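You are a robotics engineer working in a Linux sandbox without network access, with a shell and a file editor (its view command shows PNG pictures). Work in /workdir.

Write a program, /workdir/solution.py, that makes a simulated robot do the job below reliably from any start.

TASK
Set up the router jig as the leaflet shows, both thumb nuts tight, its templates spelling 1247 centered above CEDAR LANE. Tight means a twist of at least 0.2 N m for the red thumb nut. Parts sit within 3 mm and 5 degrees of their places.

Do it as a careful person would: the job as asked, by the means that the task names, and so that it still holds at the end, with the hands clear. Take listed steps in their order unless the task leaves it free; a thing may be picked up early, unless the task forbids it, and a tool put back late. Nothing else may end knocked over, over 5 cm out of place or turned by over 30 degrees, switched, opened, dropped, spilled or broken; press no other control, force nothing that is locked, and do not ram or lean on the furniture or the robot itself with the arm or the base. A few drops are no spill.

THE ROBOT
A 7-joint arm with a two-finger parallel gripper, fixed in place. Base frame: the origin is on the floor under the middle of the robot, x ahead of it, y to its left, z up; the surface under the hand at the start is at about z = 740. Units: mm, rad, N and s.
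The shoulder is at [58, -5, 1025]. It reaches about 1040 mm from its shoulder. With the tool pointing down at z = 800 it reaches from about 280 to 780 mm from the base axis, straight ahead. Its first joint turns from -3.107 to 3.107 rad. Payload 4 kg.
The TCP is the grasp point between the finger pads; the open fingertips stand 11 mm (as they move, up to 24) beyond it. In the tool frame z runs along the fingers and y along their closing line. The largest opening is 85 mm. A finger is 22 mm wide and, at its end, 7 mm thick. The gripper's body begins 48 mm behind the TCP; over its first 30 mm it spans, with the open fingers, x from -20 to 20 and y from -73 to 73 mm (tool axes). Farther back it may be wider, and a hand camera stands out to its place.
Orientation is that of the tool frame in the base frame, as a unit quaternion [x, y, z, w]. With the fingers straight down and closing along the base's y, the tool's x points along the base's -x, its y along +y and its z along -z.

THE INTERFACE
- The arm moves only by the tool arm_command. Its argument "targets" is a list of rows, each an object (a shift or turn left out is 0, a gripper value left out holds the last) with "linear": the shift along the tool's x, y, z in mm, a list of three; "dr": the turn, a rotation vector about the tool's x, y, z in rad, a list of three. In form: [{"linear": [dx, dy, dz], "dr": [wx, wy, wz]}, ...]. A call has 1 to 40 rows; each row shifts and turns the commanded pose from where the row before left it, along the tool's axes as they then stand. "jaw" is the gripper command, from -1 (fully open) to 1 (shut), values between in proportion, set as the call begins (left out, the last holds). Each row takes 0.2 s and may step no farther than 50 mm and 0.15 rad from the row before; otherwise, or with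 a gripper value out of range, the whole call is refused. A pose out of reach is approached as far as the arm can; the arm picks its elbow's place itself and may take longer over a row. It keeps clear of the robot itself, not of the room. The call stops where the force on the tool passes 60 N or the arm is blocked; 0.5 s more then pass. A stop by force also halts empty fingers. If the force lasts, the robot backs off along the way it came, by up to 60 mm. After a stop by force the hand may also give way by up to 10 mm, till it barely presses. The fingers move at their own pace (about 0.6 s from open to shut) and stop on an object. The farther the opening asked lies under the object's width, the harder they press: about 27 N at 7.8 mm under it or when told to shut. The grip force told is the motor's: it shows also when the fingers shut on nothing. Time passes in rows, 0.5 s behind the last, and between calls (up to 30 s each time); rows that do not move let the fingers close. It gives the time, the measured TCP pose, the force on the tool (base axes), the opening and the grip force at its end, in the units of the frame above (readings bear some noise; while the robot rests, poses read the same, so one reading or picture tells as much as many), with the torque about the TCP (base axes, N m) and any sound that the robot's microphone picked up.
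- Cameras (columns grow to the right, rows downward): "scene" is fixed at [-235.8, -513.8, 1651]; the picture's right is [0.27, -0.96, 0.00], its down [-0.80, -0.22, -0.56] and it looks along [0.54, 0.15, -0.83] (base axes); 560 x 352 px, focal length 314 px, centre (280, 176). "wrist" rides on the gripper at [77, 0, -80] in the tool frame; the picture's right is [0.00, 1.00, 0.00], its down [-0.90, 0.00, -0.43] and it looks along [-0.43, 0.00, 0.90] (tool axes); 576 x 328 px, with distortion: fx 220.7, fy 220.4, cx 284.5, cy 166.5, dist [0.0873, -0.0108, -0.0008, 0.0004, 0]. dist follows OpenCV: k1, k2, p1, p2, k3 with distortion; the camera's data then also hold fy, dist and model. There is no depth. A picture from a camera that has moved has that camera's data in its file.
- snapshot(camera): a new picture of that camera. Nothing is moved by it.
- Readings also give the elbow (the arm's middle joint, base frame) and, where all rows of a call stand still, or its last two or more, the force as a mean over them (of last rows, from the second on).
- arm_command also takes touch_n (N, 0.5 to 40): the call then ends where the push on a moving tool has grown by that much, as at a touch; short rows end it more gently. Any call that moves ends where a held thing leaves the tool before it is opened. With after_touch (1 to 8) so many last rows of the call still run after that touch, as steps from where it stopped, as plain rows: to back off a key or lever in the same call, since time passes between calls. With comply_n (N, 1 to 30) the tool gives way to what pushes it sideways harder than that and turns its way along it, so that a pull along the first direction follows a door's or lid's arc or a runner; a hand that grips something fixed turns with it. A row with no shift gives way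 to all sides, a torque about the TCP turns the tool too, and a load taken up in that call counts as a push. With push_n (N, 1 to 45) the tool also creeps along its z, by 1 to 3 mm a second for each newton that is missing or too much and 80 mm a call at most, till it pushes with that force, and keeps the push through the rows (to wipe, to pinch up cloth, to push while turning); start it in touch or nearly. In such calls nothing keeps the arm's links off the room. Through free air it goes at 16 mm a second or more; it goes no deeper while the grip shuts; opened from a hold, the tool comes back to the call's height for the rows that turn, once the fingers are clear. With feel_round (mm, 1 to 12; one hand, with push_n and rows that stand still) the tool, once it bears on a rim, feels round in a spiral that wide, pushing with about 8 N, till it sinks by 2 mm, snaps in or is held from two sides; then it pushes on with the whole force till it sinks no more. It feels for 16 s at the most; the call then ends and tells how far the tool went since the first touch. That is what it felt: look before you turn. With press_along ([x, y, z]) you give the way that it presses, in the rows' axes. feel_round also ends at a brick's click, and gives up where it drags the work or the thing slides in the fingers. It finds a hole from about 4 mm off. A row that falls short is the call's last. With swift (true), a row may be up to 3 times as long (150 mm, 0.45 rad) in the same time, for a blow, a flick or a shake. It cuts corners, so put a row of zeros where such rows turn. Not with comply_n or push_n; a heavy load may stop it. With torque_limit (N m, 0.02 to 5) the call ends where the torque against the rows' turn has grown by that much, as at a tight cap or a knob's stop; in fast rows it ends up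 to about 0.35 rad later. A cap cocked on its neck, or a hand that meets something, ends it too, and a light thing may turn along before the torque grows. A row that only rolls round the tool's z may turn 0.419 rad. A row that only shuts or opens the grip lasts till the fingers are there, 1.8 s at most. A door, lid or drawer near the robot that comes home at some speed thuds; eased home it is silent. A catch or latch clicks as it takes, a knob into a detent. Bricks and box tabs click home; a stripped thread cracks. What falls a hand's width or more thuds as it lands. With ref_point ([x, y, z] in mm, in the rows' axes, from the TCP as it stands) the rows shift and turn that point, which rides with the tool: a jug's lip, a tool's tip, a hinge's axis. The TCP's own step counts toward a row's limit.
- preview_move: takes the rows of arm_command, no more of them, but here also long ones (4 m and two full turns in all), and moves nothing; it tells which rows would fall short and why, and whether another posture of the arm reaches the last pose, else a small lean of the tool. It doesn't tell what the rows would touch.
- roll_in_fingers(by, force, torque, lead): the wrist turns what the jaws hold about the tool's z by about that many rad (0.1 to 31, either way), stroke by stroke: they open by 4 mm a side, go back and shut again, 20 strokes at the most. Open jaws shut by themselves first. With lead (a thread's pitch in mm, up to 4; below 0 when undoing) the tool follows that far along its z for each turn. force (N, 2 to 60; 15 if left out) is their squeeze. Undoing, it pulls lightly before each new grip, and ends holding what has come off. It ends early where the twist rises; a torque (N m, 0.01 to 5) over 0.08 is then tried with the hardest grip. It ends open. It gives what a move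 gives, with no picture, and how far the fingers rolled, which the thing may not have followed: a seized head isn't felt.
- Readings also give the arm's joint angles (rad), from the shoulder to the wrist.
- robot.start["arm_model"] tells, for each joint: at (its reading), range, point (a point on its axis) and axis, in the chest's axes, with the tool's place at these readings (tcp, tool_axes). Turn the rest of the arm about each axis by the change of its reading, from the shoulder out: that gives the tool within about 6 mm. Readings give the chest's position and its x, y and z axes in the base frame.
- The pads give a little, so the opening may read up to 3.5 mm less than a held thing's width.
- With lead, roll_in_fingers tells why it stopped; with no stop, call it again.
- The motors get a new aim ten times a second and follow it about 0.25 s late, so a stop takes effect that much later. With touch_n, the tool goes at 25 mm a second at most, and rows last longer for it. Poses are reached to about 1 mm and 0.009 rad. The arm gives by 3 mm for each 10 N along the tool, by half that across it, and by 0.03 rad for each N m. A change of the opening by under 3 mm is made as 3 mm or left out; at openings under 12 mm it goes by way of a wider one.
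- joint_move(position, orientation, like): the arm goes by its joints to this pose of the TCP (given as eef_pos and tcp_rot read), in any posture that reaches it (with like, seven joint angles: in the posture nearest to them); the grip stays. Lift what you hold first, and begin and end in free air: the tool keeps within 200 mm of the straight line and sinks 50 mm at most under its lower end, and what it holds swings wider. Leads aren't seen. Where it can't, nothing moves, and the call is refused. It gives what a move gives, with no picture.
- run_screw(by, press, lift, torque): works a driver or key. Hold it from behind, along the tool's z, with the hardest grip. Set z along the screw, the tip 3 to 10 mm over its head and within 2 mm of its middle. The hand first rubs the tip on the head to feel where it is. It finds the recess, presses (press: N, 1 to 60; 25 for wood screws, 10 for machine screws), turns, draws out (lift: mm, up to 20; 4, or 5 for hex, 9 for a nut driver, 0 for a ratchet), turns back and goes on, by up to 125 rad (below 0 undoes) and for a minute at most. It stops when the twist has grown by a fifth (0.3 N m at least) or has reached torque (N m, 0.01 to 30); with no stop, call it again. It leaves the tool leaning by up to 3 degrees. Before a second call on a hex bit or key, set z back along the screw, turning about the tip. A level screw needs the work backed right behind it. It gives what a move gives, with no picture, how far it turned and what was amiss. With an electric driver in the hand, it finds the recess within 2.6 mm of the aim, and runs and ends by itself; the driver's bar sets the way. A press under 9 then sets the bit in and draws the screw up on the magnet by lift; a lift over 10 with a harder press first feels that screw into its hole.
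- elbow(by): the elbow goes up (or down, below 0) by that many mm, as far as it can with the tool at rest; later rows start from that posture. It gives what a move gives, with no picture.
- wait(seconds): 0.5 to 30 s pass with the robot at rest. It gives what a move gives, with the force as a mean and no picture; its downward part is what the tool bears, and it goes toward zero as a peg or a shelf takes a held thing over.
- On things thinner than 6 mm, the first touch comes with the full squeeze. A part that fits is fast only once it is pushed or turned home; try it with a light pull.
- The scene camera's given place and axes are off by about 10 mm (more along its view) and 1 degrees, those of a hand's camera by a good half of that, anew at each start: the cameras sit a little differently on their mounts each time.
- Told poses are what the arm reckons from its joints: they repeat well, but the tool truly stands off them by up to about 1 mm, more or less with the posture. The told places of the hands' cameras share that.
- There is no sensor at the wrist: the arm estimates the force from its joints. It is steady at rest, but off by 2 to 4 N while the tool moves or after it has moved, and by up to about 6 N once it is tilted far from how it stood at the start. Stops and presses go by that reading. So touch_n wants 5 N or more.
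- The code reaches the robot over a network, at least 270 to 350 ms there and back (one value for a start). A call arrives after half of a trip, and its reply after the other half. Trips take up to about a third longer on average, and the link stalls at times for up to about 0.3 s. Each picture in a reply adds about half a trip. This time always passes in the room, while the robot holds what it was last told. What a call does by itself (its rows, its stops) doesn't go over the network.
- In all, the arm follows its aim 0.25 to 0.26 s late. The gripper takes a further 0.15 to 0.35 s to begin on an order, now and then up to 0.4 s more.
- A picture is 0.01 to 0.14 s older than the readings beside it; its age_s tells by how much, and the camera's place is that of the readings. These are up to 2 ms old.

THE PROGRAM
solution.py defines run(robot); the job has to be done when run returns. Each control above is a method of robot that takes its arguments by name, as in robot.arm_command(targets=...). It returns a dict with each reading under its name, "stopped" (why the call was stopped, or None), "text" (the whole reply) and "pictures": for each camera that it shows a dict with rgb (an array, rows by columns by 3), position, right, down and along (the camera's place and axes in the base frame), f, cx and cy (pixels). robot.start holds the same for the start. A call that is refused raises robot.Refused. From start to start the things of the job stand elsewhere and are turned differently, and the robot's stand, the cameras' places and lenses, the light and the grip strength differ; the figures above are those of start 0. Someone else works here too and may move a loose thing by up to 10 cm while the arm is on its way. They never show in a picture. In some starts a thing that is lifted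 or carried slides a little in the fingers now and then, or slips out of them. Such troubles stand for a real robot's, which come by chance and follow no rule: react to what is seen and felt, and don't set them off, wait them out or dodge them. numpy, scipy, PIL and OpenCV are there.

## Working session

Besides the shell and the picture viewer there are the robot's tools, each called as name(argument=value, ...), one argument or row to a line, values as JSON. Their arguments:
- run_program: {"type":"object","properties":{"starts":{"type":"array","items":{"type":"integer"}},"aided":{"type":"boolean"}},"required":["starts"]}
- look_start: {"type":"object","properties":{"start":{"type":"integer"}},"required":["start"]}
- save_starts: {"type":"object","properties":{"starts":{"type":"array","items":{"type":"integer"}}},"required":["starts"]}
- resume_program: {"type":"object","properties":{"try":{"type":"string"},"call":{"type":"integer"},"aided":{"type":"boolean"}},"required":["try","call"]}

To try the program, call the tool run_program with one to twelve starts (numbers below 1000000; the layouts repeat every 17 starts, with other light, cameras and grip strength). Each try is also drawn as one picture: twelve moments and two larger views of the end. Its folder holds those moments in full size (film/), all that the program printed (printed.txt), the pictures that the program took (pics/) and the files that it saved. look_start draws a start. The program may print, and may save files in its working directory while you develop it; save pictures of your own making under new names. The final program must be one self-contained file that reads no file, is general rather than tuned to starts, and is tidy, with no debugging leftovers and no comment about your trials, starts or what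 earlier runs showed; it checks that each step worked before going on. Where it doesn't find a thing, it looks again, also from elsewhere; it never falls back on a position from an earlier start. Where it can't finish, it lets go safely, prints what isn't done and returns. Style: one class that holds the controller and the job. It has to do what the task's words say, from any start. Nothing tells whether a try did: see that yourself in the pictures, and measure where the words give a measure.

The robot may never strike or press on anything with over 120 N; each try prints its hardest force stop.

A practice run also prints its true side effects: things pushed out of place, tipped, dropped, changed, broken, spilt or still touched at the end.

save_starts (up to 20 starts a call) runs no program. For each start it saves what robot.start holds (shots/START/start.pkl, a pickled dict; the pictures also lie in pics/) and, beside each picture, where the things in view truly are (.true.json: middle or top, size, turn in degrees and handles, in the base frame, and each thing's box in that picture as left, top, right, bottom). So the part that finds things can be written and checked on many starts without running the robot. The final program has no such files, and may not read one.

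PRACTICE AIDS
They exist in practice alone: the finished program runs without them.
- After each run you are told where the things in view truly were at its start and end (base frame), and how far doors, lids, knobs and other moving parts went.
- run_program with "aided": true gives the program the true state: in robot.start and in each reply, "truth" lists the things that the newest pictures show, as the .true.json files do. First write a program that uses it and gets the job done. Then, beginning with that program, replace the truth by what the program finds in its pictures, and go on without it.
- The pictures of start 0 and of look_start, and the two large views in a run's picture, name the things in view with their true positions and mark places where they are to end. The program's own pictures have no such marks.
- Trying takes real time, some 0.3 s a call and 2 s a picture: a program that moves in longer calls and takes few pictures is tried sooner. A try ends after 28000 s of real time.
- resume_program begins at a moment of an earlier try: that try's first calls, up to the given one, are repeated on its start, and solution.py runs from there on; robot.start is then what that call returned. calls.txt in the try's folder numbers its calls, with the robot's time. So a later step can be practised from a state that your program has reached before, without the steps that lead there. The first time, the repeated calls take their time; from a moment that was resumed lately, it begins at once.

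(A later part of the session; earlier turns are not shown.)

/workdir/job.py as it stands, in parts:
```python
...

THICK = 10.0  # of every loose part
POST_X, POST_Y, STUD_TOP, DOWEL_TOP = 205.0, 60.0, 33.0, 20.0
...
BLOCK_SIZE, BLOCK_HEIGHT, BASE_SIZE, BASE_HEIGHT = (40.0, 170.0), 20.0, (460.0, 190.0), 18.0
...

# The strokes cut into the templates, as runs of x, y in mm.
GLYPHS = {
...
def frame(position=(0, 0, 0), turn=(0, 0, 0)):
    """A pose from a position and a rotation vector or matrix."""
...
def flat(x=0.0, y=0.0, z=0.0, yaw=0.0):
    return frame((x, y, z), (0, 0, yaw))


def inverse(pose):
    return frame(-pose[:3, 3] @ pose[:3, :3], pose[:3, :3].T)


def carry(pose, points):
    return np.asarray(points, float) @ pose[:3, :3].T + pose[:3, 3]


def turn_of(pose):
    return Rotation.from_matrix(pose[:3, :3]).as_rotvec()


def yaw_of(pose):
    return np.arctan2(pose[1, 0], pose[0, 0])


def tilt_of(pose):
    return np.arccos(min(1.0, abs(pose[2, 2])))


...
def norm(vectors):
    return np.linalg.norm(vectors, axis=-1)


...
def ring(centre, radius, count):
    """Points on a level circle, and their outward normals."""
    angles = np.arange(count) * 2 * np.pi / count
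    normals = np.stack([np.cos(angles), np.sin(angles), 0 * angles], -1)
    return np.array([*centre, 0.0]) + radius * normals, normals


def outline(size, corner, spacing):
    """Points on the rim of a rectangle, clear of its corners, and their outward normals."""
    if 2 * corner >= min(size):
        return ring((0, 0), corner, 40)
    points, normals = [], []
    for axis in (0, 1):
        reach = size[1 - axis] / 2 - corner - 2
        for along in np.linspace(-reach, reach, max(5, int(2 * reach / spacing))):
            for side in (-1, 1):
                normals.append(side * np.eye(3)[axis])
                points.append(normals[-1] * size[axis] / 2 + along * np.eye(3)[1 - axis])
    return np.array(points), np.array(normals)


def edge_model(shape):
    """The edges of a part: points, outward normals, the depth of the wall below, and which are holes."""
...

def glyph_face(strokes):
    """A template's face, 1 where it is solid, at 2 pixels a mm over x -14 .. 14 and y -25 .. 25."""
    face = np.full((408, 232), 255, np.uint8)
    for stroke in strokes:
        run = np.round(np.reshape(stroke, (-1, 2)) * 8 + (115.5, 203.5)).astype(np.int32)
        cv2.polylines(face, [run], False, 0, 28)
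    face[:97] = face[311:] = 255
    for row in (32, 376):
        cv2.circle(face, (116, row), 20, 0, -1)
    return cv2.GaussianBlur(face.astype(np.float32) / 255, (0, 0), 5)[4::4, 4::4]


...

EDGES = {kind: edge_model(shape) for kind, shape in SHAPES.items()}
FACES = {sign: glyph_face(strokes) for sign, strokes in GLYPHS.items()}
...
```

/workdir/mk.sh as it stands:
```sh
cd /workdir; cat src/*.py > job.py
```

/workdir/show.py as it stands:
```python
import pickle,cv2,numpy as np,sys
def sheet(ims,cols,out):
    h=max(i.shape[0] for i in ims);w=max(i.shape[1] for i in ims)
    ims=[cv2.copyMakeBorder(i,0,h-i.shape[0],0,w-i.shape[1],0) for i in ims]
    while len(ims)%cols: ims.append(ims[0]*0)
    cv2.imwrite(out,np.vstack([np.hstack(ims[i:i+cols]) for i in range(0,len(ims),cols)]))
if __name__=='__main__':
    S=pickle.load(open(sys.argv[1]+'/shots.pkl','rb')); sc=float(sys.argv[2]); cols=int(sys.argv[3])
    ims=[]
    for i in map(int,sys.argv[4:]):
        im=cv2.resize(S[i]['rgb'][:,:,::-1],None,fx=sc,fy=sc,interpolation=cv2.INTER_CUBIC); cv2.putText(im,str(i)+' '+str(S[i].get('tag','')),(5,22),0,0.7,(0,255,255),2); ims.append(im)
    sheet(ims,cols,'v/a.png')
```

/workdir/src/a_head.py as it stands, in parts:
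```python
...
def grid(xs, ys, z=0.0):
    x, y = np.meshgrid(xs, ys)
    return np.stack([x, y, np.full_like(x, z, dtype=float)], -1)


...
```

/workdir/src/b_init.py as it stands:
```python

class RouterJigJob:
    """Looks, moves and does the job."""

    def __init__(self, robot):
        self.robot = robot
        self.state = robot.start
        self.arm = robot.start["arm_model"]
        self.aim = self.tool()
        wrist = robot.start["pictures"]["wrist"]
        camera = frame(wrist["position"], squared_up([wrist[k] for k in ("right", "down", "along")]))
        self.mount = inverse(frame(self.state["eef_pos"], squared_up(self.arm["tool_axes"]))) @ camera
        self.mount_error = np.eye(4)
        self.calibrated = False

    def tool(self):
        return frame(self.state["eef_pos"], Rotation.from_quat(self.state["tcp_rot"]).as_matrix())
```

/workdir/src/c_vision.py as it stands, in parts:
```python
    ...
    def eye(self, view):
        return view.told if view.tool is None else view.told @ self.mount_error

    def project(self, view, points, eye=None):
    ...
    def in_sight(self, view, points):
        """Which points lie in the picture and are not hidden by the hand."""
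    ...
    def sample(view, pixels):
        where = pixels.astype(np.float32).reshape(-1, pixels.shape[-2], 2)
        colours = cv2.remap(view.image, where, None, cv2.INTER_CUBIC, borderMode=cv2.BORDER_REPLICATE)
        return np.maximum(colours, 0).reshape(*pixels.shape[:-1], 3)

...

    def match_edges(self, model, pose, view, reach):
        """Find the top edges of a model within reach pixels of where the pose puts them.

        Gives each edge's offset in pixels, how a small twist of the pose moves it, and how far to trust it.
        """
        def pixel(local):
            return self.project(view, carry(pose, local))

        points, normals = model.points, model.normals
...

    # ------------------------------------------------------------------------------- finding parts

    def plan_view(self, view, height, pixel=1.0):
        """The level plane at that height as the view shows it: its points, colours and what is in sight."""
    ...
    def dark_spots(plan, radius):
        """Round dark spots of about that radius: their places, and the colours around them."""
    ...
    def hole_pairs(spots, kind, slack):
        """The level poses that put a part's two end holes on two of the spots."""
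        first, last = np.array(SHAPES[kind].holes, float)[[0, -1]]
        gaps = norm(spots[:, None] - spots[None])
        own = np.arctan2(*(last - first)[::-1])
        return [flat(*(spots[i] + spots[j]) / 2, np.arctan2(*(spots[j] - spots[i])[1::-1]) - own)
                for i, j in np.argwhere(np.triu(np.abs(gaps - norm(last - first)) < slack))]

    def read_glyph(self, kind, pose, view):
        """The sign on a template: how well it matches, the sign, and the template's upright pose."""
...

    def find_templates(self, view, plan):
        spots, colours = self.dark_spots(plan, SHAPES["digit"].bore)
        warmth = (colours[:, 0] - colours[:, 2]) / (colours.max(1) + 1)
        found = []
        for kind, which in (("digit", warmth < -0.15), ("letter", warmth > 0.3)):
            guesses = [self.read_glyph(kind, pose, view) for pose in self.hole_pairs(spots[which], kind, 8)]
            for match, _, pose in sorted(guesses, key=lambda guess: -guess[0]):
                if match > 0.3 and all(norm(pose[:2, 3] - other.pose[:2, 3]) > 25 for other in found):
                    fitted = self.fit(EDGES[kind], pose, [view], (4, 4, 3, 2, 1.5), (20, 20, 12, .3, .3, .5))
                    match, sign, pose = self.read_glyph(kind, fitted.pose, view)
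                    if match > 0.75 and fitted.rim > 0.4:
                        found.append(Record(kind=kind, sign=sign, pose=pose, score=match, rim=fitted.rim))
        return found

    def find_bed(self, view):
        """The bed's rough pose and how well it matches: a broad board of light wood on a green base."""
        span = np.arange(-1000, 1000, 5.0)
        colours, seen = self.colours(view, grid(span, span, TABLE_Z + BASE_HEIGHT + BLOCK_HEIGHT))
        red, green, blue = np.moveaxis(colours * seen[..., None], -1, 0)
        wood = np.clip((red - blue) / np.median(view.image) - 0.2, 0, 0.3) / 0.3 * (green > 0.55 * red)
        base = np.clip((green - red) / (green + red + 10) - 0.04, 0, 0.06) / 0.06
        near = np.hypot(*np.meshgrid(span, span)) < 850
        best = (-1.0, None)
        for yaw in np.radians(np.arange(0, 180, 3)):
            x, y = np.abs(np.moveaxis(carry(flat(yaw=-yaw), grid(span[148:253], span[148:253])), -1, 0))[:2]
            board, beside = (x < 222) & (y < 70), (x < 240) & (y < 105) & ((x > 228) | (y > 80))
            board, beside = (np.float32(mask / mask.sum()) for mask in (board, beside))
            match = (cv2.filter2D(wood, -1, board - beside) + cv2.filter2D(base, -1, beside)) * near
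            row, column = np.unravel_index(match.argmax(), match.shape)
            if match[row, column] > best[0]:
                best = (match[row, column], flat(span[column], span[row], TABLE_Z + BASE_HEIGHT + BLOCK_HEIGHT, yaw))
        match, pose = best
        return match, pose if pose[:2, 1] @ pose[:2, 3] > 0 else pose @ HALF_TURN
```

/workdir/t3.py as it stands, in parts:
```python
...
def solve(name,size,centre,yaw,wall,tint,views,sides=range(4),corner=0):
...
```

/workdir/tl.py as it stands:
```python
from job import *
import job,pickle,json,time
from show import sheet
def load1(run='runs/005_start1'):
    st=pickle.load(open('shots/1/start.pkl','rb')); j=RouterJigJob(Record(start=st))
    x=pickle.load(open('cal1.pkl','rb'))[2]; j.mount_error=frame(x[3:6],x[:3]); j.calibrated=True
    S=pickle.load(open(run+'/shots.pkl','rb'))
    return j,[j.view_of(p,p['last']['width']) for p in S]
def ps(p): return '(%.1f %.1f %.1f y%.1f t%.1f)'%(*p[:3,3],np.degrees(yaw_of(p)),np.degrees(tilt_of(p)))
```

View /workdir/v/a.png

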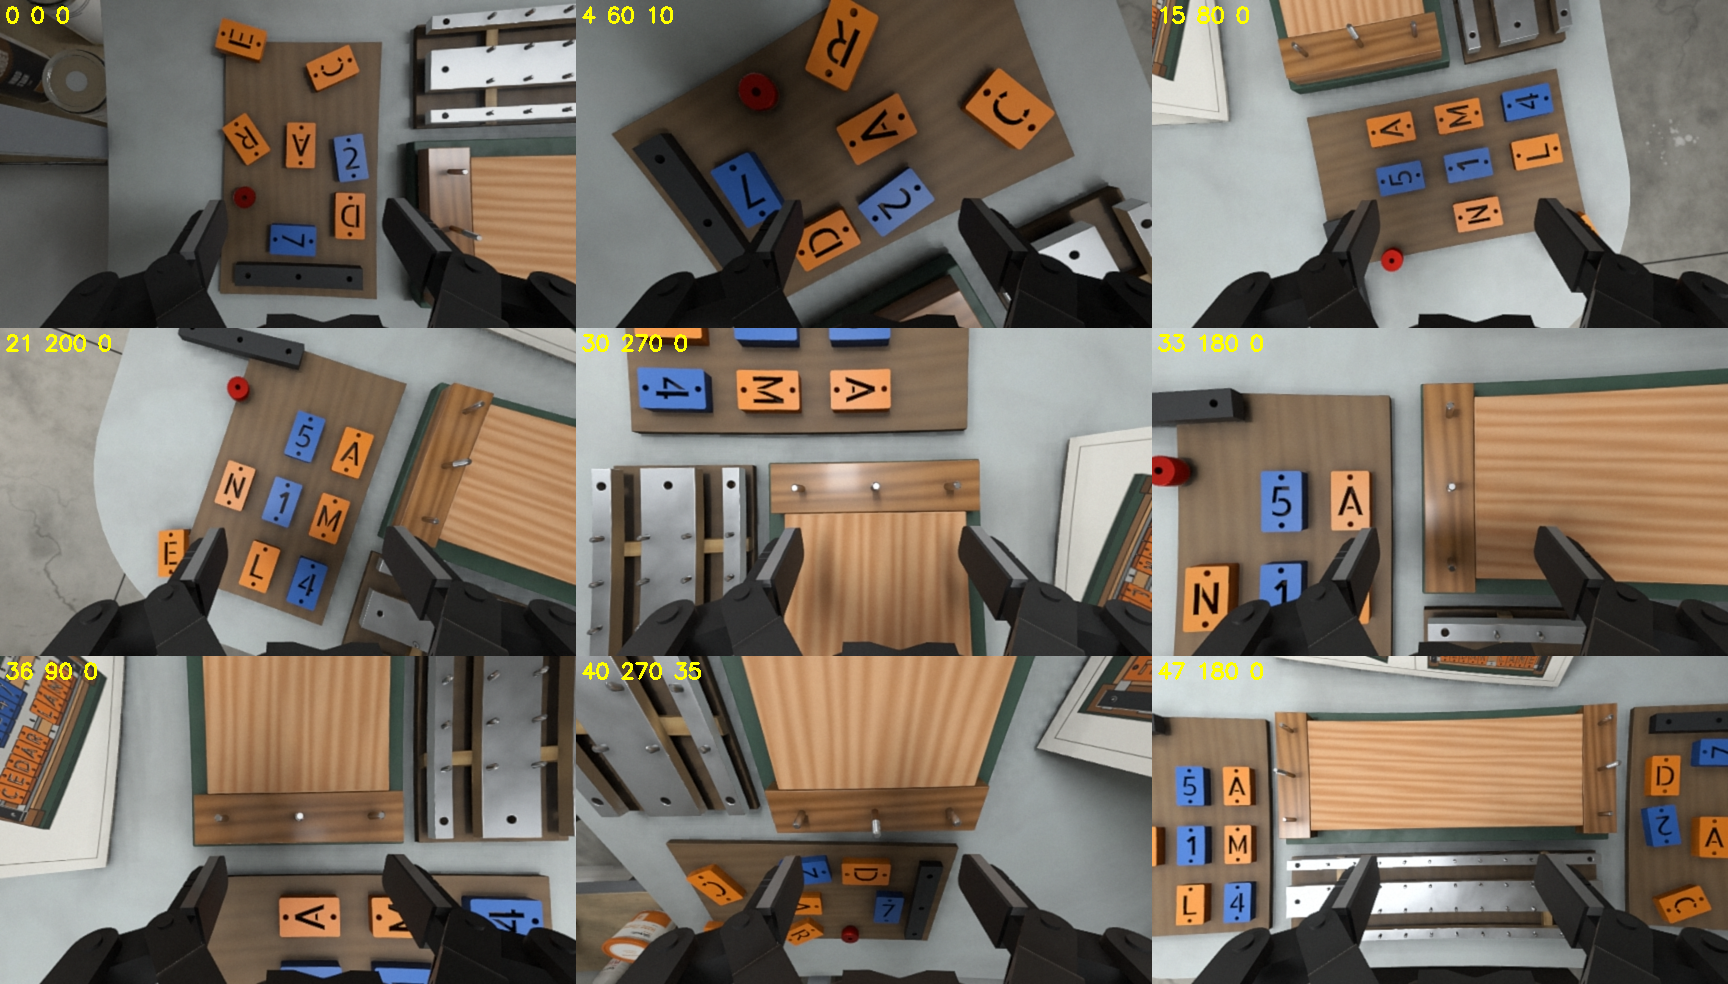

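```bash
cd /workdir; cat > /tmp/s.py <<'E'
import sys; sys.path.insert(0,'/workdir')
import pickle,cv2,numpy as np
from show import sheet
S=pickle.load(open('/workdir/runs/005_start1/shots.pkl','rb'))
ims=[]
for i,(x,y) in ((32,(150,130)),(38,(160,0)),(35,(330,20)),(30,(190,110)),(31,(190,110)),(34,(180,60))):
    im=cv2.resize(S[i]['rgb'][y:y+130,x:x+220,::-1],None,fx=4,fy=4,interpolation=cv2.INTER_CUBIC); cv2.putText(im,str(i)+' '+str(S[i].get('tag','')),(5,22),0,0.7,(0,255,255),2); ims.append(im)
sheet(ims,2,'/workdir/v/a.png')
E
python /tmp/s.py
```

```text
(no output)
```

View /workdir/v/a.png

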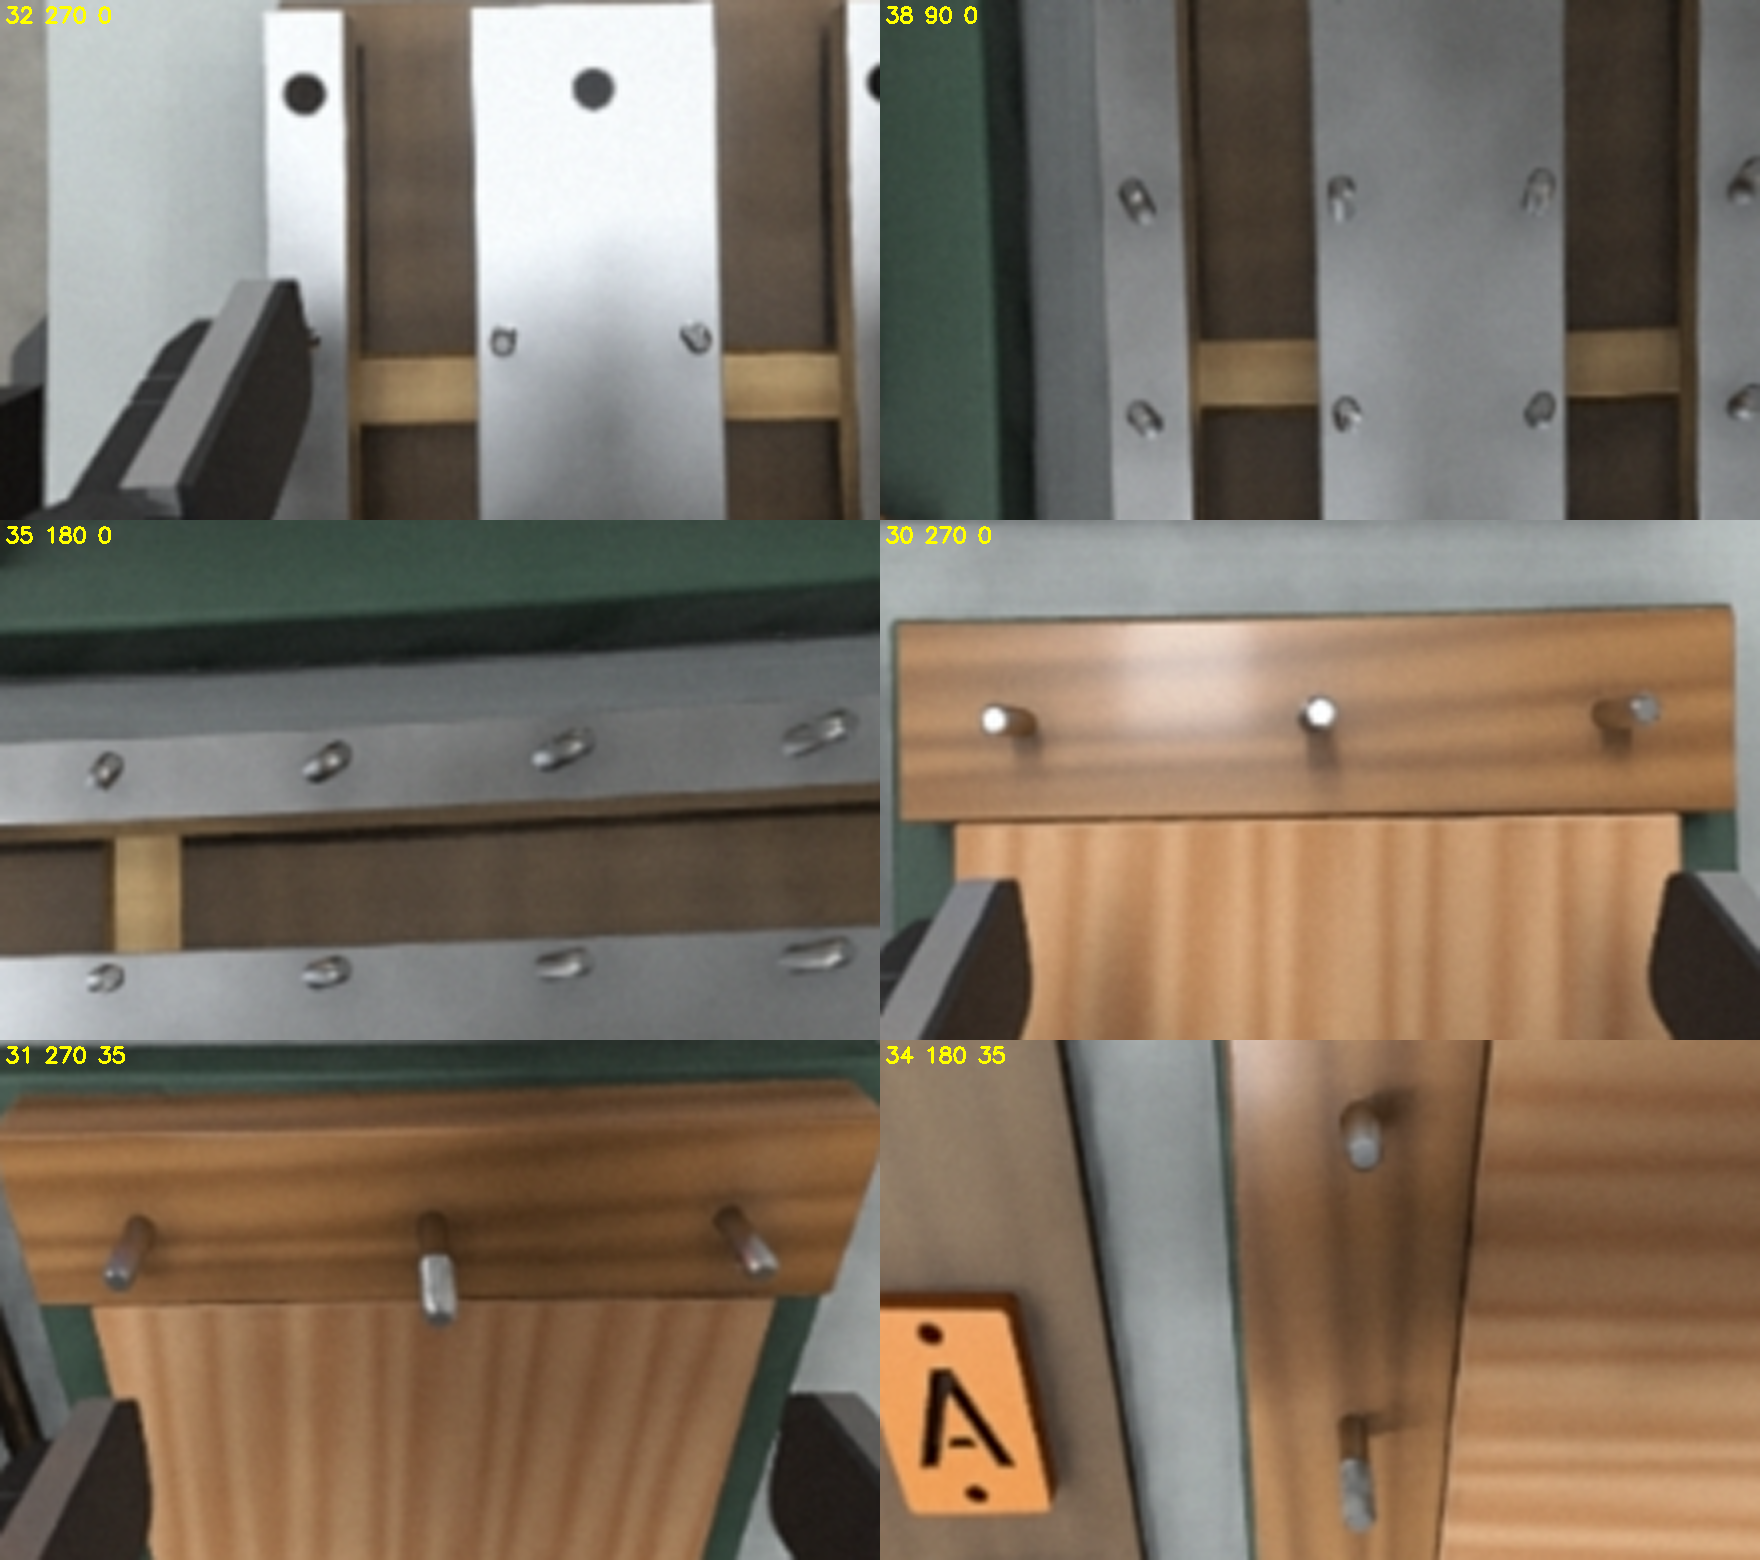

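```bash
cd /workdir
python - <<'E'
import re
s=open('src/a_head.py').read()
a=s.index('THICK = 10.0'); b=s.index('# The strokes cut')
s=s[:a]+'''THICK = 10.0  # of rails, bars and templates
POST_X, POST_Y, STUD_TOP, DOWEL_TOP = 205.0, 60.0, 33.0, 20.0
PIN_PITCH, PIN_Y, PIN_HEIGHT = 36.0, 17.0, 7.0
NUT_RADIUS, NUT_HEIGHT = 13.0, 14.0
TABLE_Z, JIG_HEIGHT, MAT_HEIGHT, RACK_HEIGHT = 740.0, 38.0, 8.0, 16.0
COLUMNS = PIN_PITCH * (np.arange(10) - 4.5)


def shape(size, tint, faces=((0, 0),), thick=THICK, holes=(), bore=0.0, pegs=(), peg_tint=(-.5, -.5, -.5)):
    """A kind of thing: level faces of that size, with holes, and round pegs (x, y, foot, top, radius, rounding).

    A tint is the mix of R, G, B in which a face or peg stands out from what lies behind it.
    """
    return Record(size=size, tint=tint, faces=faces, thick=thick, holes=holes, bore=bore,
                  pegs=np.reshape(pegs, (-1, 6)).astype(float), peg_tint=peg_tint)


SHAPES = {
    "bed": shape((40, 170), (1, 0, -1), faces=[(-POST_X, 0), (POST_X, 0)], thick=20, peg_tint=(-1, 0, 1),
                 pegs=[(x, y, 10, DOWEL_TOP if y else STUD_TOP, 3, .5)
                       for x in (-POST_X, POST_X) for y in (-POST_Y, 0, POST_Y)]),
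    "wide rail": shape((440, 43), (-.4, 0, 1), holes=[(-POST_X, 0), (POST_X, 0)], bore=3.5,
                       pegs=[(x, y, 0, PIN_HEIGHT, 2, 2) for x in COLUMNS for y in (-PIN_Y, PIN_Y)]),
    "narrow rail": shape((440, 14), (-.4, 0, 1), holes=[(-POST_X, 0), (POST_X, 0)], bore=3.5,
                         pegs=[(x, 0, 0, PIN_HEIGHT, 2, 2) for x in COLUMNS]),
    "clamp bar": shape((150, 24), (-1, 0, .3), holes=[(-POST_Y, 0), (0, 0), (POST_Y, 0)], bore=3.3),
    "thumb nut": shape((2 * NUT_RADIUS,) * 2, (0, 0, 0), faces=(), thick=NUT_HEIGHT, holes=[(0, 0)], bore=3,
                       pegs=[(0, 0, -NUT_HEIGHT, 0, NUT_RADIUS, 1.5)], peg_tint=(.7, -1, -.2)),
    "digit": shape((34, 54), (-1, 0, 1), holes=[(0, -21.5), (0, 21.5)], bore=2.5),
    "letter": shape((34, 54), (1, 0, -1), holes=[(0, -21.5), (0, 21.5)], bore=2.5),
}
RIM, HOLE, PEG = range(3)

'''+s[b:]
a=s.index('def outline('); b=s.index('def glyph_face')
s=s[:a]+'''def face_edges(shape):
    """The level edges of a shape, clear of its corners: rows of point, outward normal and sort."""
    rows = []
    for middle in shape.faces:
        for axis, side in ((0, -1), (0, 1), (1, -1), (1, 1)):
            reach, normal = shape.size[1 - axis] / 2 - 3, side * np.eye(3)[axis]
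            for along in np.linspace(-reach, reach, int(4 * reach ** 0.6)):
                point = (*middle, 0) + normal * shape.size[axis] / 2 + along * np.eye(3)[1 - axis]
                rows.append([*point, *normal, RIM])
    for middle in shape.holes:
        rows += [[*point, *-normal, HOLE] for point, normal in zip(*ring(middle, shape.bore, 16))]
    return np.array(rows)


def peg_edges(shape, eye):
    """The outlines of a shape's pegs as seen from the eye: rows of point, outward normal and sort."""
    rows = [np.zeros((0, 7))]
    for x, y, foot, top, radius, rounding in shape.pegs:
        points, normals = ring((x, y), radius, int(4 + 4 * radius))
        slope = np.arctan2(np.sum((points - eye) * normals, 1), eye[2] - top)
        points -= np.where(slope > 0, rounding * (1 - np.cos(slope)), 0)[:, None] * normals
        points[:, 2] = np.where(slope > 0, top - rounding * (1 - np.sin(slope)), foot)
        rows.append(np.c_[points, normals, np.full(len(points), PEG)])
        away = np.array([x - eye[0], y - eye[1]])
        if norm(away) > 2 * radius:
            for side in (-1, 1):
                angle = np.arctan2(away[1], away[0]) + side * np.arccos(-radius / norm(away))
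                c, s = np.cos(angle), np.sin(angle)
                rows.append([[x + radius * c, y + radius * s, z, c, s, 0, PEG]
                             for z in np.linspace(foot, top - rounding, 5)[1:-1]])
    return np.vstack(rows)


'''+s[b:]
s=s.replace('EDGES = {kind: edge_model(shape) for kind, shape in SHAPES.items()}','EDGES = {kind: face_edges(SHAPES[kind]) for kind in SHAPES}')
open('src/a_head.py','w').write(s)

s=open('src/c_vision.py').read()
a=s.index('    def match_edges'); b=s.index('    # ------------------------------------------------------------------------------- finding parts')
s=s[:a]+'''    def match_edges(self, kind, pose, view, reach, span):
        """Find a thing's edges, up to span along its x, within reach pixels of where the pose puts them.

        Gives each edge's offset in pixels, how far to trust it, and how a small twist of the thing or of
        the camera would move it.
        """
        def pixel(local):
            return self.project(view, carry(pose, local))

        form, to_eye = SHAPES[kind], inverse(self.eye(view)) @ pose
        edges = np.vstack([EDGES[kind], peg_edges(form, inverse(to_eye)[:3, 3])])
        edges = edges[(np.abs(edges[:, 0]) < span) & (norm(carry(to_eye, edges[:, :3])) < -2 * inverse(to_eye)[2, 3] * -1)]
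        for margin in (-1.5, 1.5):
            edges = edges[self.in_sight(view, carry(pose, edges[:, :3] + margin * edges[:, 3:6]))]
        if not len(edges):
            return np.zeros((0, 15))
        points, normals, sort = edges[:, :3], edges[:, 3:6], edges[:, 6]
        centres = pixel(points)
        slopes = np.stack([pixel(points + 0.01 * axis) - centres for axis in np.eye(3)], -1) / 0.01
        along = np.einsum("nij,nj->ni", slopes, np.cross((0, 0, 1.0), normals))
        along /= np.maximum(norm(along), 1e-9)[:, None]
        across = along[:, ::-1] * (1, -1)
        across *= np.sign(np.einsum("ni,nij,nj->n", across, slopes, normals))[:, None]
        gains = np.einsum("ni,nij->nj", across, slopes)

        # Where the wall below a rim shows, the top stands out by being brighter; a sliver of wall blurs the edge.
        wall = np.where(sort == RIM, -gains[:, 2] * form.thick, 0)
        tint = np.select([(sort == PEG)[:, None], ((sort == HOLE) | (wall > 3))[:, None]],
                         [np.array(form.peg_tint), 0.5], np.array(form.tint, float))
        steps = np.arange(-reach - 1, reach + 1.01, 0.25)
        line = centres[:, None] + across[:, None] * steps[:, None]
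        width = np.where(sort == RIM, 1.2, 0.4)[:, None, None] * along[:, None]
        profile = sum(self.sample(view, line + k * width) for k in (-1, 0, 1)) / 3
        fall = np.einsum("nsc,nc->ns", profile[:, :-4] - profile[:, 4:], tint)
        steps = steps[2:-2]
        peaks = (fall[:, 1:-1] >= fall[:, :-2]) & (fall[:, 1:-1] > fall[:, 2:])
        merit = np.where(peaks, fall[:, 1:-1], 0) * np.exp(-0.5 * (steps[1:-1] / reach) ** 2)
        best, each = merit.argmax(1) + 1, np.arange(len(points))
        before, top, after = (fall[each, best + k] for k in (-1, 0, 1))
        offset = steps[best] + 0.125 * (before - after) / np.minimum(before - 2 * top + after, -1e-6)
        strength = np.where(merit.max(1) > 1.0, top, 0.0)
        trust = strength ** 2 / (strength ** 2 + 36) * np.select([sort == HOLE, wall > 3, wall > 0.4], [20, 2, .2], 5)
        seen_gains = gains @ to_eye[:3, :3].T
        return np.c_[np.where(strength > 0, offset, 9.0), trust, sort, gains, np.cross(points, gains),
                     -seen_gains, -np.cross(carry(to_eye, points), seen_gains)]

    def fit(self, kind, pose, views, reaches=(5, 3, 2, 1.5), spread=(20, 20, 5, .3, .3, .5), span=np.inf):
        """Fit a thing to its edges in the views; spread is how far each of its six freedoms may be off.

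        Each sort of edge may also seem swollen or shrunk. Gives the pose, the share of each sort of edge
        that agrees with it, and the last linear system.
        """
        start, stiffness = pose, 1 / np.square([*spread, .3, .3, .3])
        for reach in reaches:
            found = np.vstack([self.match_edges(kind, pose, view, reach, span) for view in views])
            if len(found) < 12:
                return Record(pose=pose, shares=np.zeros(3), score=0.0)
            offset, trust, sorts = found[:, 0], found[:, 1], found[:, 2:3] == (RIM, HOLE, PEG)
            slopes = np.c_[found[:, 3:9], sorts]
            gone = inverse(start) @ pose
            gone, step = np.r_[gone[:3, 3], turn_of(gone), 0, 0, 0], np.zeros(9)
            for scale in np.geomspace(reach, max(0.35, reach / 6), 6):
                weight = trust / (1 + ((offset - slopes @ step) / scale) ** 2) ** 2
                system = (slopes.T * weight) @ slopes + np.diag(stiffness)
                step = np.linalg.solve(system, (slopes.T * weight) @ offset - stiffness * gone)
            pose = pose @ frame(step[:3], step[3:6])
        rest = offset - slopes @ step
        shares = (np.abs(rest) < 0.7) @ sorts.astype(float) / np.maximum(sorts.sum(0), 1)
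        return Record(pose=pose, shares=shares, score=shares[RIM if SHAPES[kind].faces else PEG], swell=step[6:],
                      rest=rest, weight=weight, slopes=slopes, camera_slopes=found[:, 9:], system=system)

'''+s[b:]
s=s.replace('self.fit(EDGES[kind], pose,','self.fit(kind, pose,').replace('fitted.rim','fitted.score').replace('TABLE_Z + BASE_HEIGHT + BLOCK_HEIGHT','TABLE_Z + JIG_HEIGHT')
s=s.replace("(norm(carry(to_eye, edges[:, :3])) < -2 * inverse(to_eye)[2, 3] * -1)]","(norm(edges[:, :3] - eye) < 1.7 * eye[2])]")
s=s.replace("edges = np.vstack([EDGES[kind], peg_edges(form, inverse(to_eye)[:3, 3])])","eye = inverse(to_eye)[:3, 3]\n        edges = np.vstack([EDGES[kind], peg_edges(form, eye)])")
open('src/c_vision.py','w').write(s)
E
sh mk.sh; cat > t6.py <<'E'
from tl import *
import copy
j,V=load1()
np.set_printoptions(precision=2,suppress=True,linewidth=150)
def rep(n,f): print(n,'(%.2f %.2f %.2f y%.3f t%.2f)'%(*f.pose[:3,3],np.degrees(yaw_of(f.pose)),np.degrees(tilt_of(f.pose))),f.shares,f.swell)
m,b=j.find_bed(V[47]); print(m,ps(b))
f=j.fit('bed',b,[V[47]],(12,8,5,3,2),(20,20,2,.003,.003,.1)); rep('over',f)
E0=job.EDGES['bed'].copy(); job.EDGES['bed']=E0[np.abs(E0[:,0])>186]
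f=j.fit('bed',b,[V[47]],(12,8,5,3,2),(20,20,2,.003,.003,.1)); rep('over',f)
b=f.pose; P0=SHAPES['bed'].pegs.copy()
for name,vs in (('270',(30,39)),('90',(36,44)),('180',(33,42)),('all0',(30,39,36,44,33,42)),('all',(30,31,33,34,36,37,39,40,42,43,44,45))):
    for mode in ('both','rim','peg'):
        job.EDGES['bed']=E0[np.abs(E0[:,0])>186] if mode!='peg' else E0[:0]; SHAPES['bed'].pegs=P0 if mode!='rim' else P0[:0]
        rep(name+' '+mode,j.fit('bed',b,[V[i] for i in vs],(3,2,1.5,1.5),(20,20,2,.003,.003,.1)))
E
python t6.py
```

```text
1.1317482 (485.0 80.0 778.0 y-90.0 t0.0)
over (482.45 78.24 780.62 y-89.902 t0.12) [0.91 0.   0.36] [-0.19  0.   -0.35]
over (482.51 78.13 780.42 y-89.885 t0.20) [0.99 0.   0.4 ] [-0.11  0.   -0.34]
270 both (482.92 78.44 776.58 y-89.961 t0.11) [0.95 0.   0.56] [ 1.41  0.   -0.36]
270 rim (482.97 78.48 776.53 y-89.964 t0.16) [0.95 0.   0.  ] [1.44 0.   0.  ]
270 peg (482.96 78.33 777.28 y-89.940 t0.12) [0.   0.   0.63] [ 0.   0.  -0.5]
90 both (482.99 78.52 776.59 y-89.964 t0.17) [0.95 0.   0.58] [ 1.54  0.   -0.  ]
90 rim (482.97 78.54 776.59 y-89.965 t0.15) [0.94 0.   0.  ] [1.54 0.   0.  ]
90 peg (483.12 78.41 777.29 y-89.940 t0.17) [0.   0.   0.62] [ 0.    0.   -0.19]
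180 both (482.97 78.68 775.97 y-89.958 t0.19) [0.87 0.   0.58] [ 1.86  0.   -0.03]
180 rim (482.82 77.46 779.34 y-89.953 t0.15) [0.76 0.   0.  ] [-0.14  0.    0.  ]
180 peg (482.93 78.66 776.84 y-90.001 t0.12) [0.   0.   0.57] [ 0.    0.   -0.15]
all0 both (482.98 78.46 776.42 y-89.962 t0.19) [0.86 0.   0.57] [ 1.57  0.   -0.16]
all0 rim (483.00 78.48 776.37 y-89.962 t0.22) [0.86 0.   0.  ] [1.59 0.   0.  ]
all0 peg (482.97 78.39 776.96 y-89.963 t0.12) [0.   0.   0.57] [ 0.    0.   -0.31]
all both (482.95 78.46 776.55 y-89.966 t0.18) [0.57 0.   0.47] [ 1.51  0.   -0.09]
all rim (482.99 78.47 776.30 y-89.963 t0.21) [0.54 0.   0.  ] [1.59 0.   0.  ]
all peg (482.98 78.49 777.89 y-89.956 t0.04) [0.   0.   0.53] [ 0.    0.   -0.34]
```

```bash
cd /workdir; cat > t6.py <<'E'
from tl import *
j,V=load1()
np.set_printoptions(precision=2,suppress=True,linewidth=150)
b=flat(482.97,78.46,778,np.radians(-89.962))
E0=job.EDGES['bed'].copy(); P0=SHAPES['bed'].pegs.copy(); SHAPES['bed'].pegs=P0[:0]
groups={'outer':(np.abs(E0[:,0])>224),'ends':np.abs(E0[:,4])>.5}
for g,m in groups.items():
    A=[];B=[]
    for i in range(30,49):
      for sx in (-1,1):
       for sy in ((0,) if g=='outer' else (-1,1)):
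        job.EDGES['bed']=E0[m&(E0[:,0]*sx>0)&(E0[:,1]*sy>=0)]
        f=j.match_edges('bed',b,V[i],3,1e9)
        f=f[(f[:,0]<8)&(f[:,5]>-0.02)]
        if len(f)>8:
            gn=np.abs(f[:,3] if g=='outer' else f[:,4]).mean(); print(g,i,sx,sy,len(f),'off %.2f sd %.2f gain %.2f gz %.2f'%(np.median(f[:,0]),f[:,0].std(),gn,f[:,5].mean()))
            if f[:,0].std()<.3: A.append([gn,f[:,5].mean()]);B.append(np.median(f[:,0]))
    print(g,np.linalg.lstsq(np.array(A),np.array(B),rcond=None)[:2])
job.EDGES['bed']=E0[:0]
for nm,P in (('stud',P0[P0[:,1]==0]),('dowel',P0[P0[:,1]!=0])):
    SHAPES['bed'].pegs=P
    f=j.fit('bed',b,V[30:47],(3,2,1.5,1.5),(20,20,2,.003,.003,.1)); print(nm,f.pose[:3,3],f.swell)
E
python t6.py
```

```text
outer 30 -1 0 56 off 1.33 sd 0.20 gain 1.21 gz 0.18
outer 32 -1 0 23 off 1.80 sd 0.10 gain 1.66 gz 0.31
outer 33 -1 0 56 off 2.19 sd 0.13 gain 1.21 gz 0.07
outer 34 -1 0 56 off 1.63 sd 0.35 gain 1.24 gz 0.09
outer 36 -1 0 56 off 1.59 sd 0.13 gain 1.21 gz 0.10
outer 37 -1 0 55 off 2.00 sd 0.22 gain 0.92 gz 0.68
outer 38 -1 0 30 off 2.34 sd 0.10 gain 1.61 gz 0.16
outer 39 1 0 56 off 1.41 sd 0.18 gain 1.20 gz 0.09
outer 40 1 0 55 off 1.46 sd 0.18 gain 0.92 gz 0.68
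outer 41 1 0 22 off 2.22 sd 0.12 gain 1.66 gz 0.16
outer 42 1 0 56 off 1.35 sd 0.13 gain 1.21 gz 0.19
outer 43 1 0 56 off 1.84 sd 0.46 gain 1.25 gz 0.23
outer 44 1 0 56 off 1.36 sd 0.18 gain 1.21 gz 0.17
outer 46 1 0 30 off 1.48 sd 0.12 gain 1.61 gz 0.29
outer 47 -1 0 56 off 1.25 sd 0.20 gain 0.78 gz 0.55
outer 47 1 0 56 off 1.53 sd 0.51 gain 0.82 gz 0.62
outer 48 -1 0 56 off 1.59 sd 0.22 gain 0.82 gz 0.62
outer 48 1 0 56 off 1.81 sd 0.39 gain 0.85 gz 0.70
outer (array([1.15, 0.8 ]), array([1.54]))
ends 30 -1 -1 21 off 0.86 sd 0.12 gain 1.23 gz 0.51
ends 30 -1 1 21 off 0.38 sd 0.09 gain 1.30 gz 0.66
ends 31 -1 -1 21 off 0.54 sd 0.12 gain 1.20 gz 0.59
ends 31 -1 1 21 off 0.86 sd 0.12 gain 1.23 gz 0.74
ends 33 -1 -1 21 off 0.94 sd 0.07 gain 1.26 gz 0.54
ends 33 -1 1 21 off 0.33 sd 0.06 gain 1.27 gz 0.63
ends 34 -1 -1 21 off 1.79 sd 1.49 gain 0.65 gz 0.76
ends 36 -1 -1 21 off 0.68 sd 0.11 gain 1.29 gz 0.66
ends 36 -1 1 21 off 0.69 sd 0.08 gain 1.24 gz 0.51
ends 37 -1 -1 21 off 1.28 sd 0.10 gain 1.22 gz 0.74
ends 37 -1 1 21 off 0.19 sd 0.10 gain 1.20 gz 0.58
ends 39 1 -1 21 off 0.70 sd 0.11 gain 1.23 gz 0.50
ends 39 1 1 21 off 0.19 sd 0.09 gain 1.29 gz 0.66
ends 40 1 -1 21 off 0.13 sd 0.09 gain 1.19 gz 0.59
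ends 40 1 1 21 off 0.99 sd 0.15 gain 1.24 gz 0.74
ends 42 1 -1 21 off 0.87 sd 0.07 gain 1.25 gz 0.53
ends 42 1 1 21 off 0.46 sd 0.10 gain 1.26 gz 0.62
ends 43 1 -1 21 off 1.37 sd 1.04 gain 0.66 gz 0.76
ends 44 1 -1 21 off 0.75 sd 0.13 gain 1.29 gz 0.66
ends 44 1 1 21 off 0.68 sd 0.10 gain 1.24 gz 0.51
ends 45 1 -1 21 off 1.41 sd 0.08 gain 1.22 gz 0.73
ends 45 1 1 21 off 0.23 sd 0.11 gain 1.20 gz 0.59
ends 47 -1 -1 21 off 0.65 sd 0.15 gain 0.73 gz 0.04
ends 47 -1 1 21 off 0.29 sd 0.08 gain 0.76 gz 0.38
ends 47 1 -1 21 off -0.01 sd 0.13 gain 0.75 gz 0.04
ends 47 1 1 21 off 0.33 sd 0.09 gain 0.78 gz 0.39
ends 48 -1 -1 21 off 0.02 sd 0.09 gain 0.63 gz 0.33
ends 48 -1 1 21 off 0.42 sd 0.13 gain 1.13 gz 0.09
ends 48 1 -1 21 off 0.16 sd 0.04 gain 0.64 gz 0.33
ends 48 1 1 21 off 0.29 sd 0.20 gain 1.16 gz 0.10
ends (array([0.24, 0.57]), array([2.68]))
stud [482.95  78.62 777.91] [ 0.   0.  -0.2]
dowel [483.13  78.5  778.53] [ 0.   0.  -0.6]
```

```bash
cd /workdir; python - <<'E'
s=open('src/a_head.py').read()
s=s.replace('shape((40, 170)','shape((42, 170)').replace('STUD_TOP, 3, .5)','STUD_TOP, 3, 1)')
open('src/a_head.py','w').write(s)
s=open('src/c_vision.py').read()
a=s.index('    def find_templates'); b=s.index('    def find_bed')
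s=s[:a]+'''    def find_templates(self, view):
        spots, colours = self.dark_spots(self.plan_view(view, self.table + MAT_HEIGHT + THICK), SHAPES["digit"].bore)
        warmth = (colours[:, 0] - colours[:, 2]) / (colours.max(1) + 1)
        found = []
        for kind, which in (("digit", warmth < -0.15), ("letter", warmth > 0.3)):
            guesses = [self.read_glyph(kind, pose, view) for pose in self.hole_pairs(spots[which], kind, 8)]
            for match, _, pose in sorted(guesses, key=lambda guess: -guess[0]):
                if match > 0.3 and all(norm(pose[:2, 3] - other.pose[:2, 3]) > 25 for other in found):
                    fitted = self.fit(kind, pose, [view], (4, 4, 3, 2, 1.5), (20, 20, 12, .3, .3, .5))
                    match, sign, pose = self.read_glyph(kind, fitted.pose, view)
                    if match > 0.75 and fitted.score > 0.4:
                        found.append(Record(kind=kind, sign=sign, pose=pose, score=match))
        return found

    def find_strips(self, view, kinds):
        """The rails or clamp bars in a view, found by their end holes and tried by their edges."""
        bar = "clamp bar" in kinds
        plan = self.plan_view(view, self.table + (MAT_HEIGHT if bar else RACK_HEIGHT) + THICK)
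        spots, colours = self.dark_spots(plan, SHAPES[kinds[0]].bore)
        grey = np.ptp(colours, axis=1) / (colours.max(1) + 10) < 0.25
        found = []
        for guess in self.hole_pairs(spots[grey], kinds[0], 15 if bar else 35):
            length = SHAPES[kinds[0]].holes[-1][0]
            along, seen = self.colours(view, carry(guess, grid(np.linspace(-length, length, 40), [0.0])))
            if np.mean((np.ptp(along, axis=-1) / (along.max(-1) + 10) < 0.25) | ~seen) < 0.8:
                continue
            for kind in kinds:
                fitted = self.fit(kind, guess, [view], (5, 4, 3, 2, 1.5), (20, 20, 20, .15, .15, .5))
                if fitted.score > 0.5 and fitted.shares[HOLE] > 0.5:
                    found.append(Record(kind=kind, sign=None, pose=fitted.pose, score=fitted.shares.sum()))
        return self.distinct(found)

    def find_nuts(self, view):
        plan = self.plan_view(view, self.table + MAT_HEIGHT + NUT_HEIGHT / 2)
        red, green, blue = np.moveaxis(plan.image, -1, 0)
        mask = np.uint8((red > 2.6 * green + 10) & (red > 2 * blue + 10) & (green < 1.5 * blue + 15) & plan.seen)
        _, _, boxes, middles = cv2.connectedComponentsWithStats(cv2.morphologyEx(mask, cv2.MORPH_OPEN, np.ones((5, 5))))
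        found = []
        for box, middle in zip(boxes[1:], middles[1:]):
            if 250 < box[4] < 1500:
                guess = frame(plan.points[0, 0] + (*middle, NUT_HEIGHT / 2))
                fitted = self.fit("thumb nut", guess, [view], (6, 4, 3, 2, 1.5), (20, 20, 8, .3, .3, .01))
                found.append(Record(kind="thumb nut", sign=None, pose=fitted.pose, score=fitted.shares.sum()))
        return found

    @staticmethod
    def distinct(parts):
        """The best of each group of finds that lie at one place."""
        kept = []
        for part in sorted(parts, key=lambda part: -part.score):
            if all(norm(part.pose[:2, 3] - other.pose[:2, 3]) > 20 for other in kept):
                kept.append(part)
        return kept

'''+s[b:]
open('src/c_vision.py','w').write(s)
s=open('src/b_init.py').read()
s=s.replace("        self.calibrated = False\n","        self.calibrated = False\n        self.table = TABLE_Z\n")
open('src/b_init.py','w').write(s)
E
sh mk.sh; cat > t6.py <<'E'
from tl import *
j,V=load1()
np.set_printoptions(precision=2,suppress=True,linewidth=150)
def rep(n,f): print(n,'(%.2f %.2f %.2f y%.3f t%.2f)'%(*f.pose[:3,3],np.degrees(yaw_of(f.pose)),np.degrees(tilt_of(f.pose))),f.shares,f.swell)
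m,b=j.find_bed(V[47])
f=j.fit('bed',b,[V[47]],(12,8,5,3,2),(20,20,2,.003,.003,.1)); rep('over',f); b=f.pose
for name,vs in (('270',(30,39)),('90',(36,44)),('180',(33,42)),('all0',(30,39,36,44,33,42)),('all',(30,31,33,34,36,37,39,40,42,43,44,45))):
    rep(name,j.fit('bed',b,[V[i] for i in vs],(3,2,1.5,1.5),(20,20,2,.003,.003,.1)))
for i in (47,48):
    t=time.time(); print(i,[(p.kind,ps(p.pose),round(p.score,2)) for p in j.find_strips(V[i],('wide rail','narrow rail'))],time.time()-t)
for i in list(range(0,30,1))+[40,47]:
    t=time.time(); print(i,[(ps(p.pose),round(p.score,2)) for p in j.find_strips(V[i],('clamp bar',))],[(ps(p.pose),round(p.score,2)) for p in j.find_nuts(V[i])],round(time.time()-t,2))
E
python t6.py | sed 's/np.float64//g'
```

```text
over (482.89 78.13 778.86 y-89.909 t0.10) [0.64 0.   0.52] [ 0.08  0.   -0.24]
270 (482.85 78.37 778.80 y-89.964 t0.16) [0.64 0.   0.64] [ 0.07  0.   -0.65]
90 (483.14 78.58 778.87 y-89.962 t0.17) [0.64 0.   0.55] [ 0.17  0.   -0.55]
180 (482.74 78.82 778.23 y-89.959 t0.02) [0.64 0.   0.55] [ 0.5   0.   -0.27]
all0 (482.91 78.56 778.50 y-89.961 t0.15) [0.63 0.   0.55] [ 0.26  0.   -0.54]
all (482.90 78.57 778.84 y-89.963 t0.14) [0.56 0.   0.53] [ 0.17  0.   -0.45]
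47 [('narrow rail', '(360.7 82.8 766.3 y90.4 t13.3)', (2.59))] 0.9289195537567139
48 [('narrow rail', '(360.5 82.8 766.3 y90.2 t9.1)', (2.88)), ('narrow rail', '(360.1 164.4 766.7 y91.5 t4.8)', (1.64))] 0.6296501159667969
0 [('(546.8 -287.5 756.6 y87.9 t0.4)', (1.86))] [('(452.3 -351.3 755.1 y0.1 t5.7)', (2.0))] 0.85
1 [] [('(462.1 -353.9 748.2 y0.1 t7.0)', (1.85))] 0.1
2 [('(547.7 -287.4 756.9 y87.8 t0.2)', (2.0))] [('(463.3 -357.3 746.4 y0.2 t7.2)', (1.86))] 0.14
3 [] [('(452.7 -352.6 755.0 y0.2 t7.7)', (1.95))] 0.18
4 [] [('(455.7 -354.7 750.1 y0.2 t7.1)', (1.77))] 0.08
5 [('(546.8 -286.4 757.2 y88.2 t0.4)', (1.79))] [('(455.1 -347.6 754.2 y-0.4 t10.3)', (1.81))] 0.14
6 [('(546.8 -287.5 756.4 y88.0 t2.3)', (1.92))] [('(452.0 -351.1 756.7 y0.1 t7.1)', (1.86))] 0.26
7 [] [('(452.0 -351.7 755.8 y0.1 t4.1)', (1.89))] 0.08
8 [('(546.5 -286.5 756.3 y87.9 t0.5)', (2.0))] [('(450.3 -349.5 758.3 y0.1 t4.8)', (2.0))] 0.12
9 [('(547.1 -287.5 756.7 y87.9 t1.8)', (1.92)), ('(545.6 -228.5 762.6 y93.5 t8.9)', (1.44)), ('(359.9 -47.0 745.9 y90.2 t5.4)', (1.16)), ('(358.1 19.3 722.9 y90.1 t9.7)', (1.15))] [('(454.8 -353.2 751.5 y0.3 t8.1)', (2.0))] 0.47
10 [] [('(457.1 -355.8 748.8 y0.1 t5.4)', (1.74))] 0.1
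11 [] [('(446.3 -357.5 748.9 y-0.2 t6.5)', (1.82))] 0.14
12 [('(546.7 -287.3 756.5 y87.7 t3.0)', (1.93))] [('(453.4 -352.5 752.4 y0.1 t5.3)', (2.0))] 0.51
13 [('(546.8 -287.8 757.6 y87.9 t1.7)', (2.0))] [('(452.4 -360.7 747.9 y-0.0 t5.9)', (1.84))] 0.13
14 [('(546.9 -288.6 757.5 y87.8 t0.8)', (2.0))] [('(451.3 -363.7 749.5 y-0.0 t11.6)', (1.81))] 0.12
15 [] [('(503.2 530.2 751.0 y-0.6 t12.7)', (1.89))] 0.18
16 [] [] 0.07
17 [] [('(501.3 532.9 761.2 y0.1 t13.8)', (0.0))] 0.1
18 [('(555.6 543.1 754.6 y93.0 t5.1)', (1.89)), ('(361.6 241.8 781.0 y89.4 t5.5)', (1.29))] [('(504.6 529.3 750.8 y-0.5 t10.9)', (1.89))] 0.27
19 [('(554.0 542.1 757.1 y92.2 t6.3)', (1.93))] [('(503.5 536.2 747.2 y-0.1 t8.4)', (1.74))] 0.1
20 [] [('(500.6 540.7 746.9 y0.0 t6.9)', (1.65))] 0.12
21 [] [('(505.2 531.1 749.2 y-0.4 t10.8)', (1.89))] 0.2
22 [] [] 0.07
23 [] [] 0.07
24 [] [('(509.0 531.9 745.7 y-0.4 t9.2)', (1.84))] 0.17
25 [] [] 0.07
26 [] [] 0.07
27 [] [('(507.4 534.3 745.1 y-0.2 t7.9)', (1.84))] 0.18
28 [] [('(514.3 534.5 744.3 y-0.2 t6.5)', (1.68))] 0.08
29 [] [('(520.4 531.7 745.6 y-0.1 t5.7)', (1.61))] 0.08
40 [] [] 0.1
47 [('(245.7 80.3 741.0 y85.7 t22.9)', (1.57)), ('(241.5 120.4 732.6 y87.0 t21.4)', (1.38)), ('(248.8 41.9 751.2 y85.5 t13.3)', (1.26))] [] 0.48
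```

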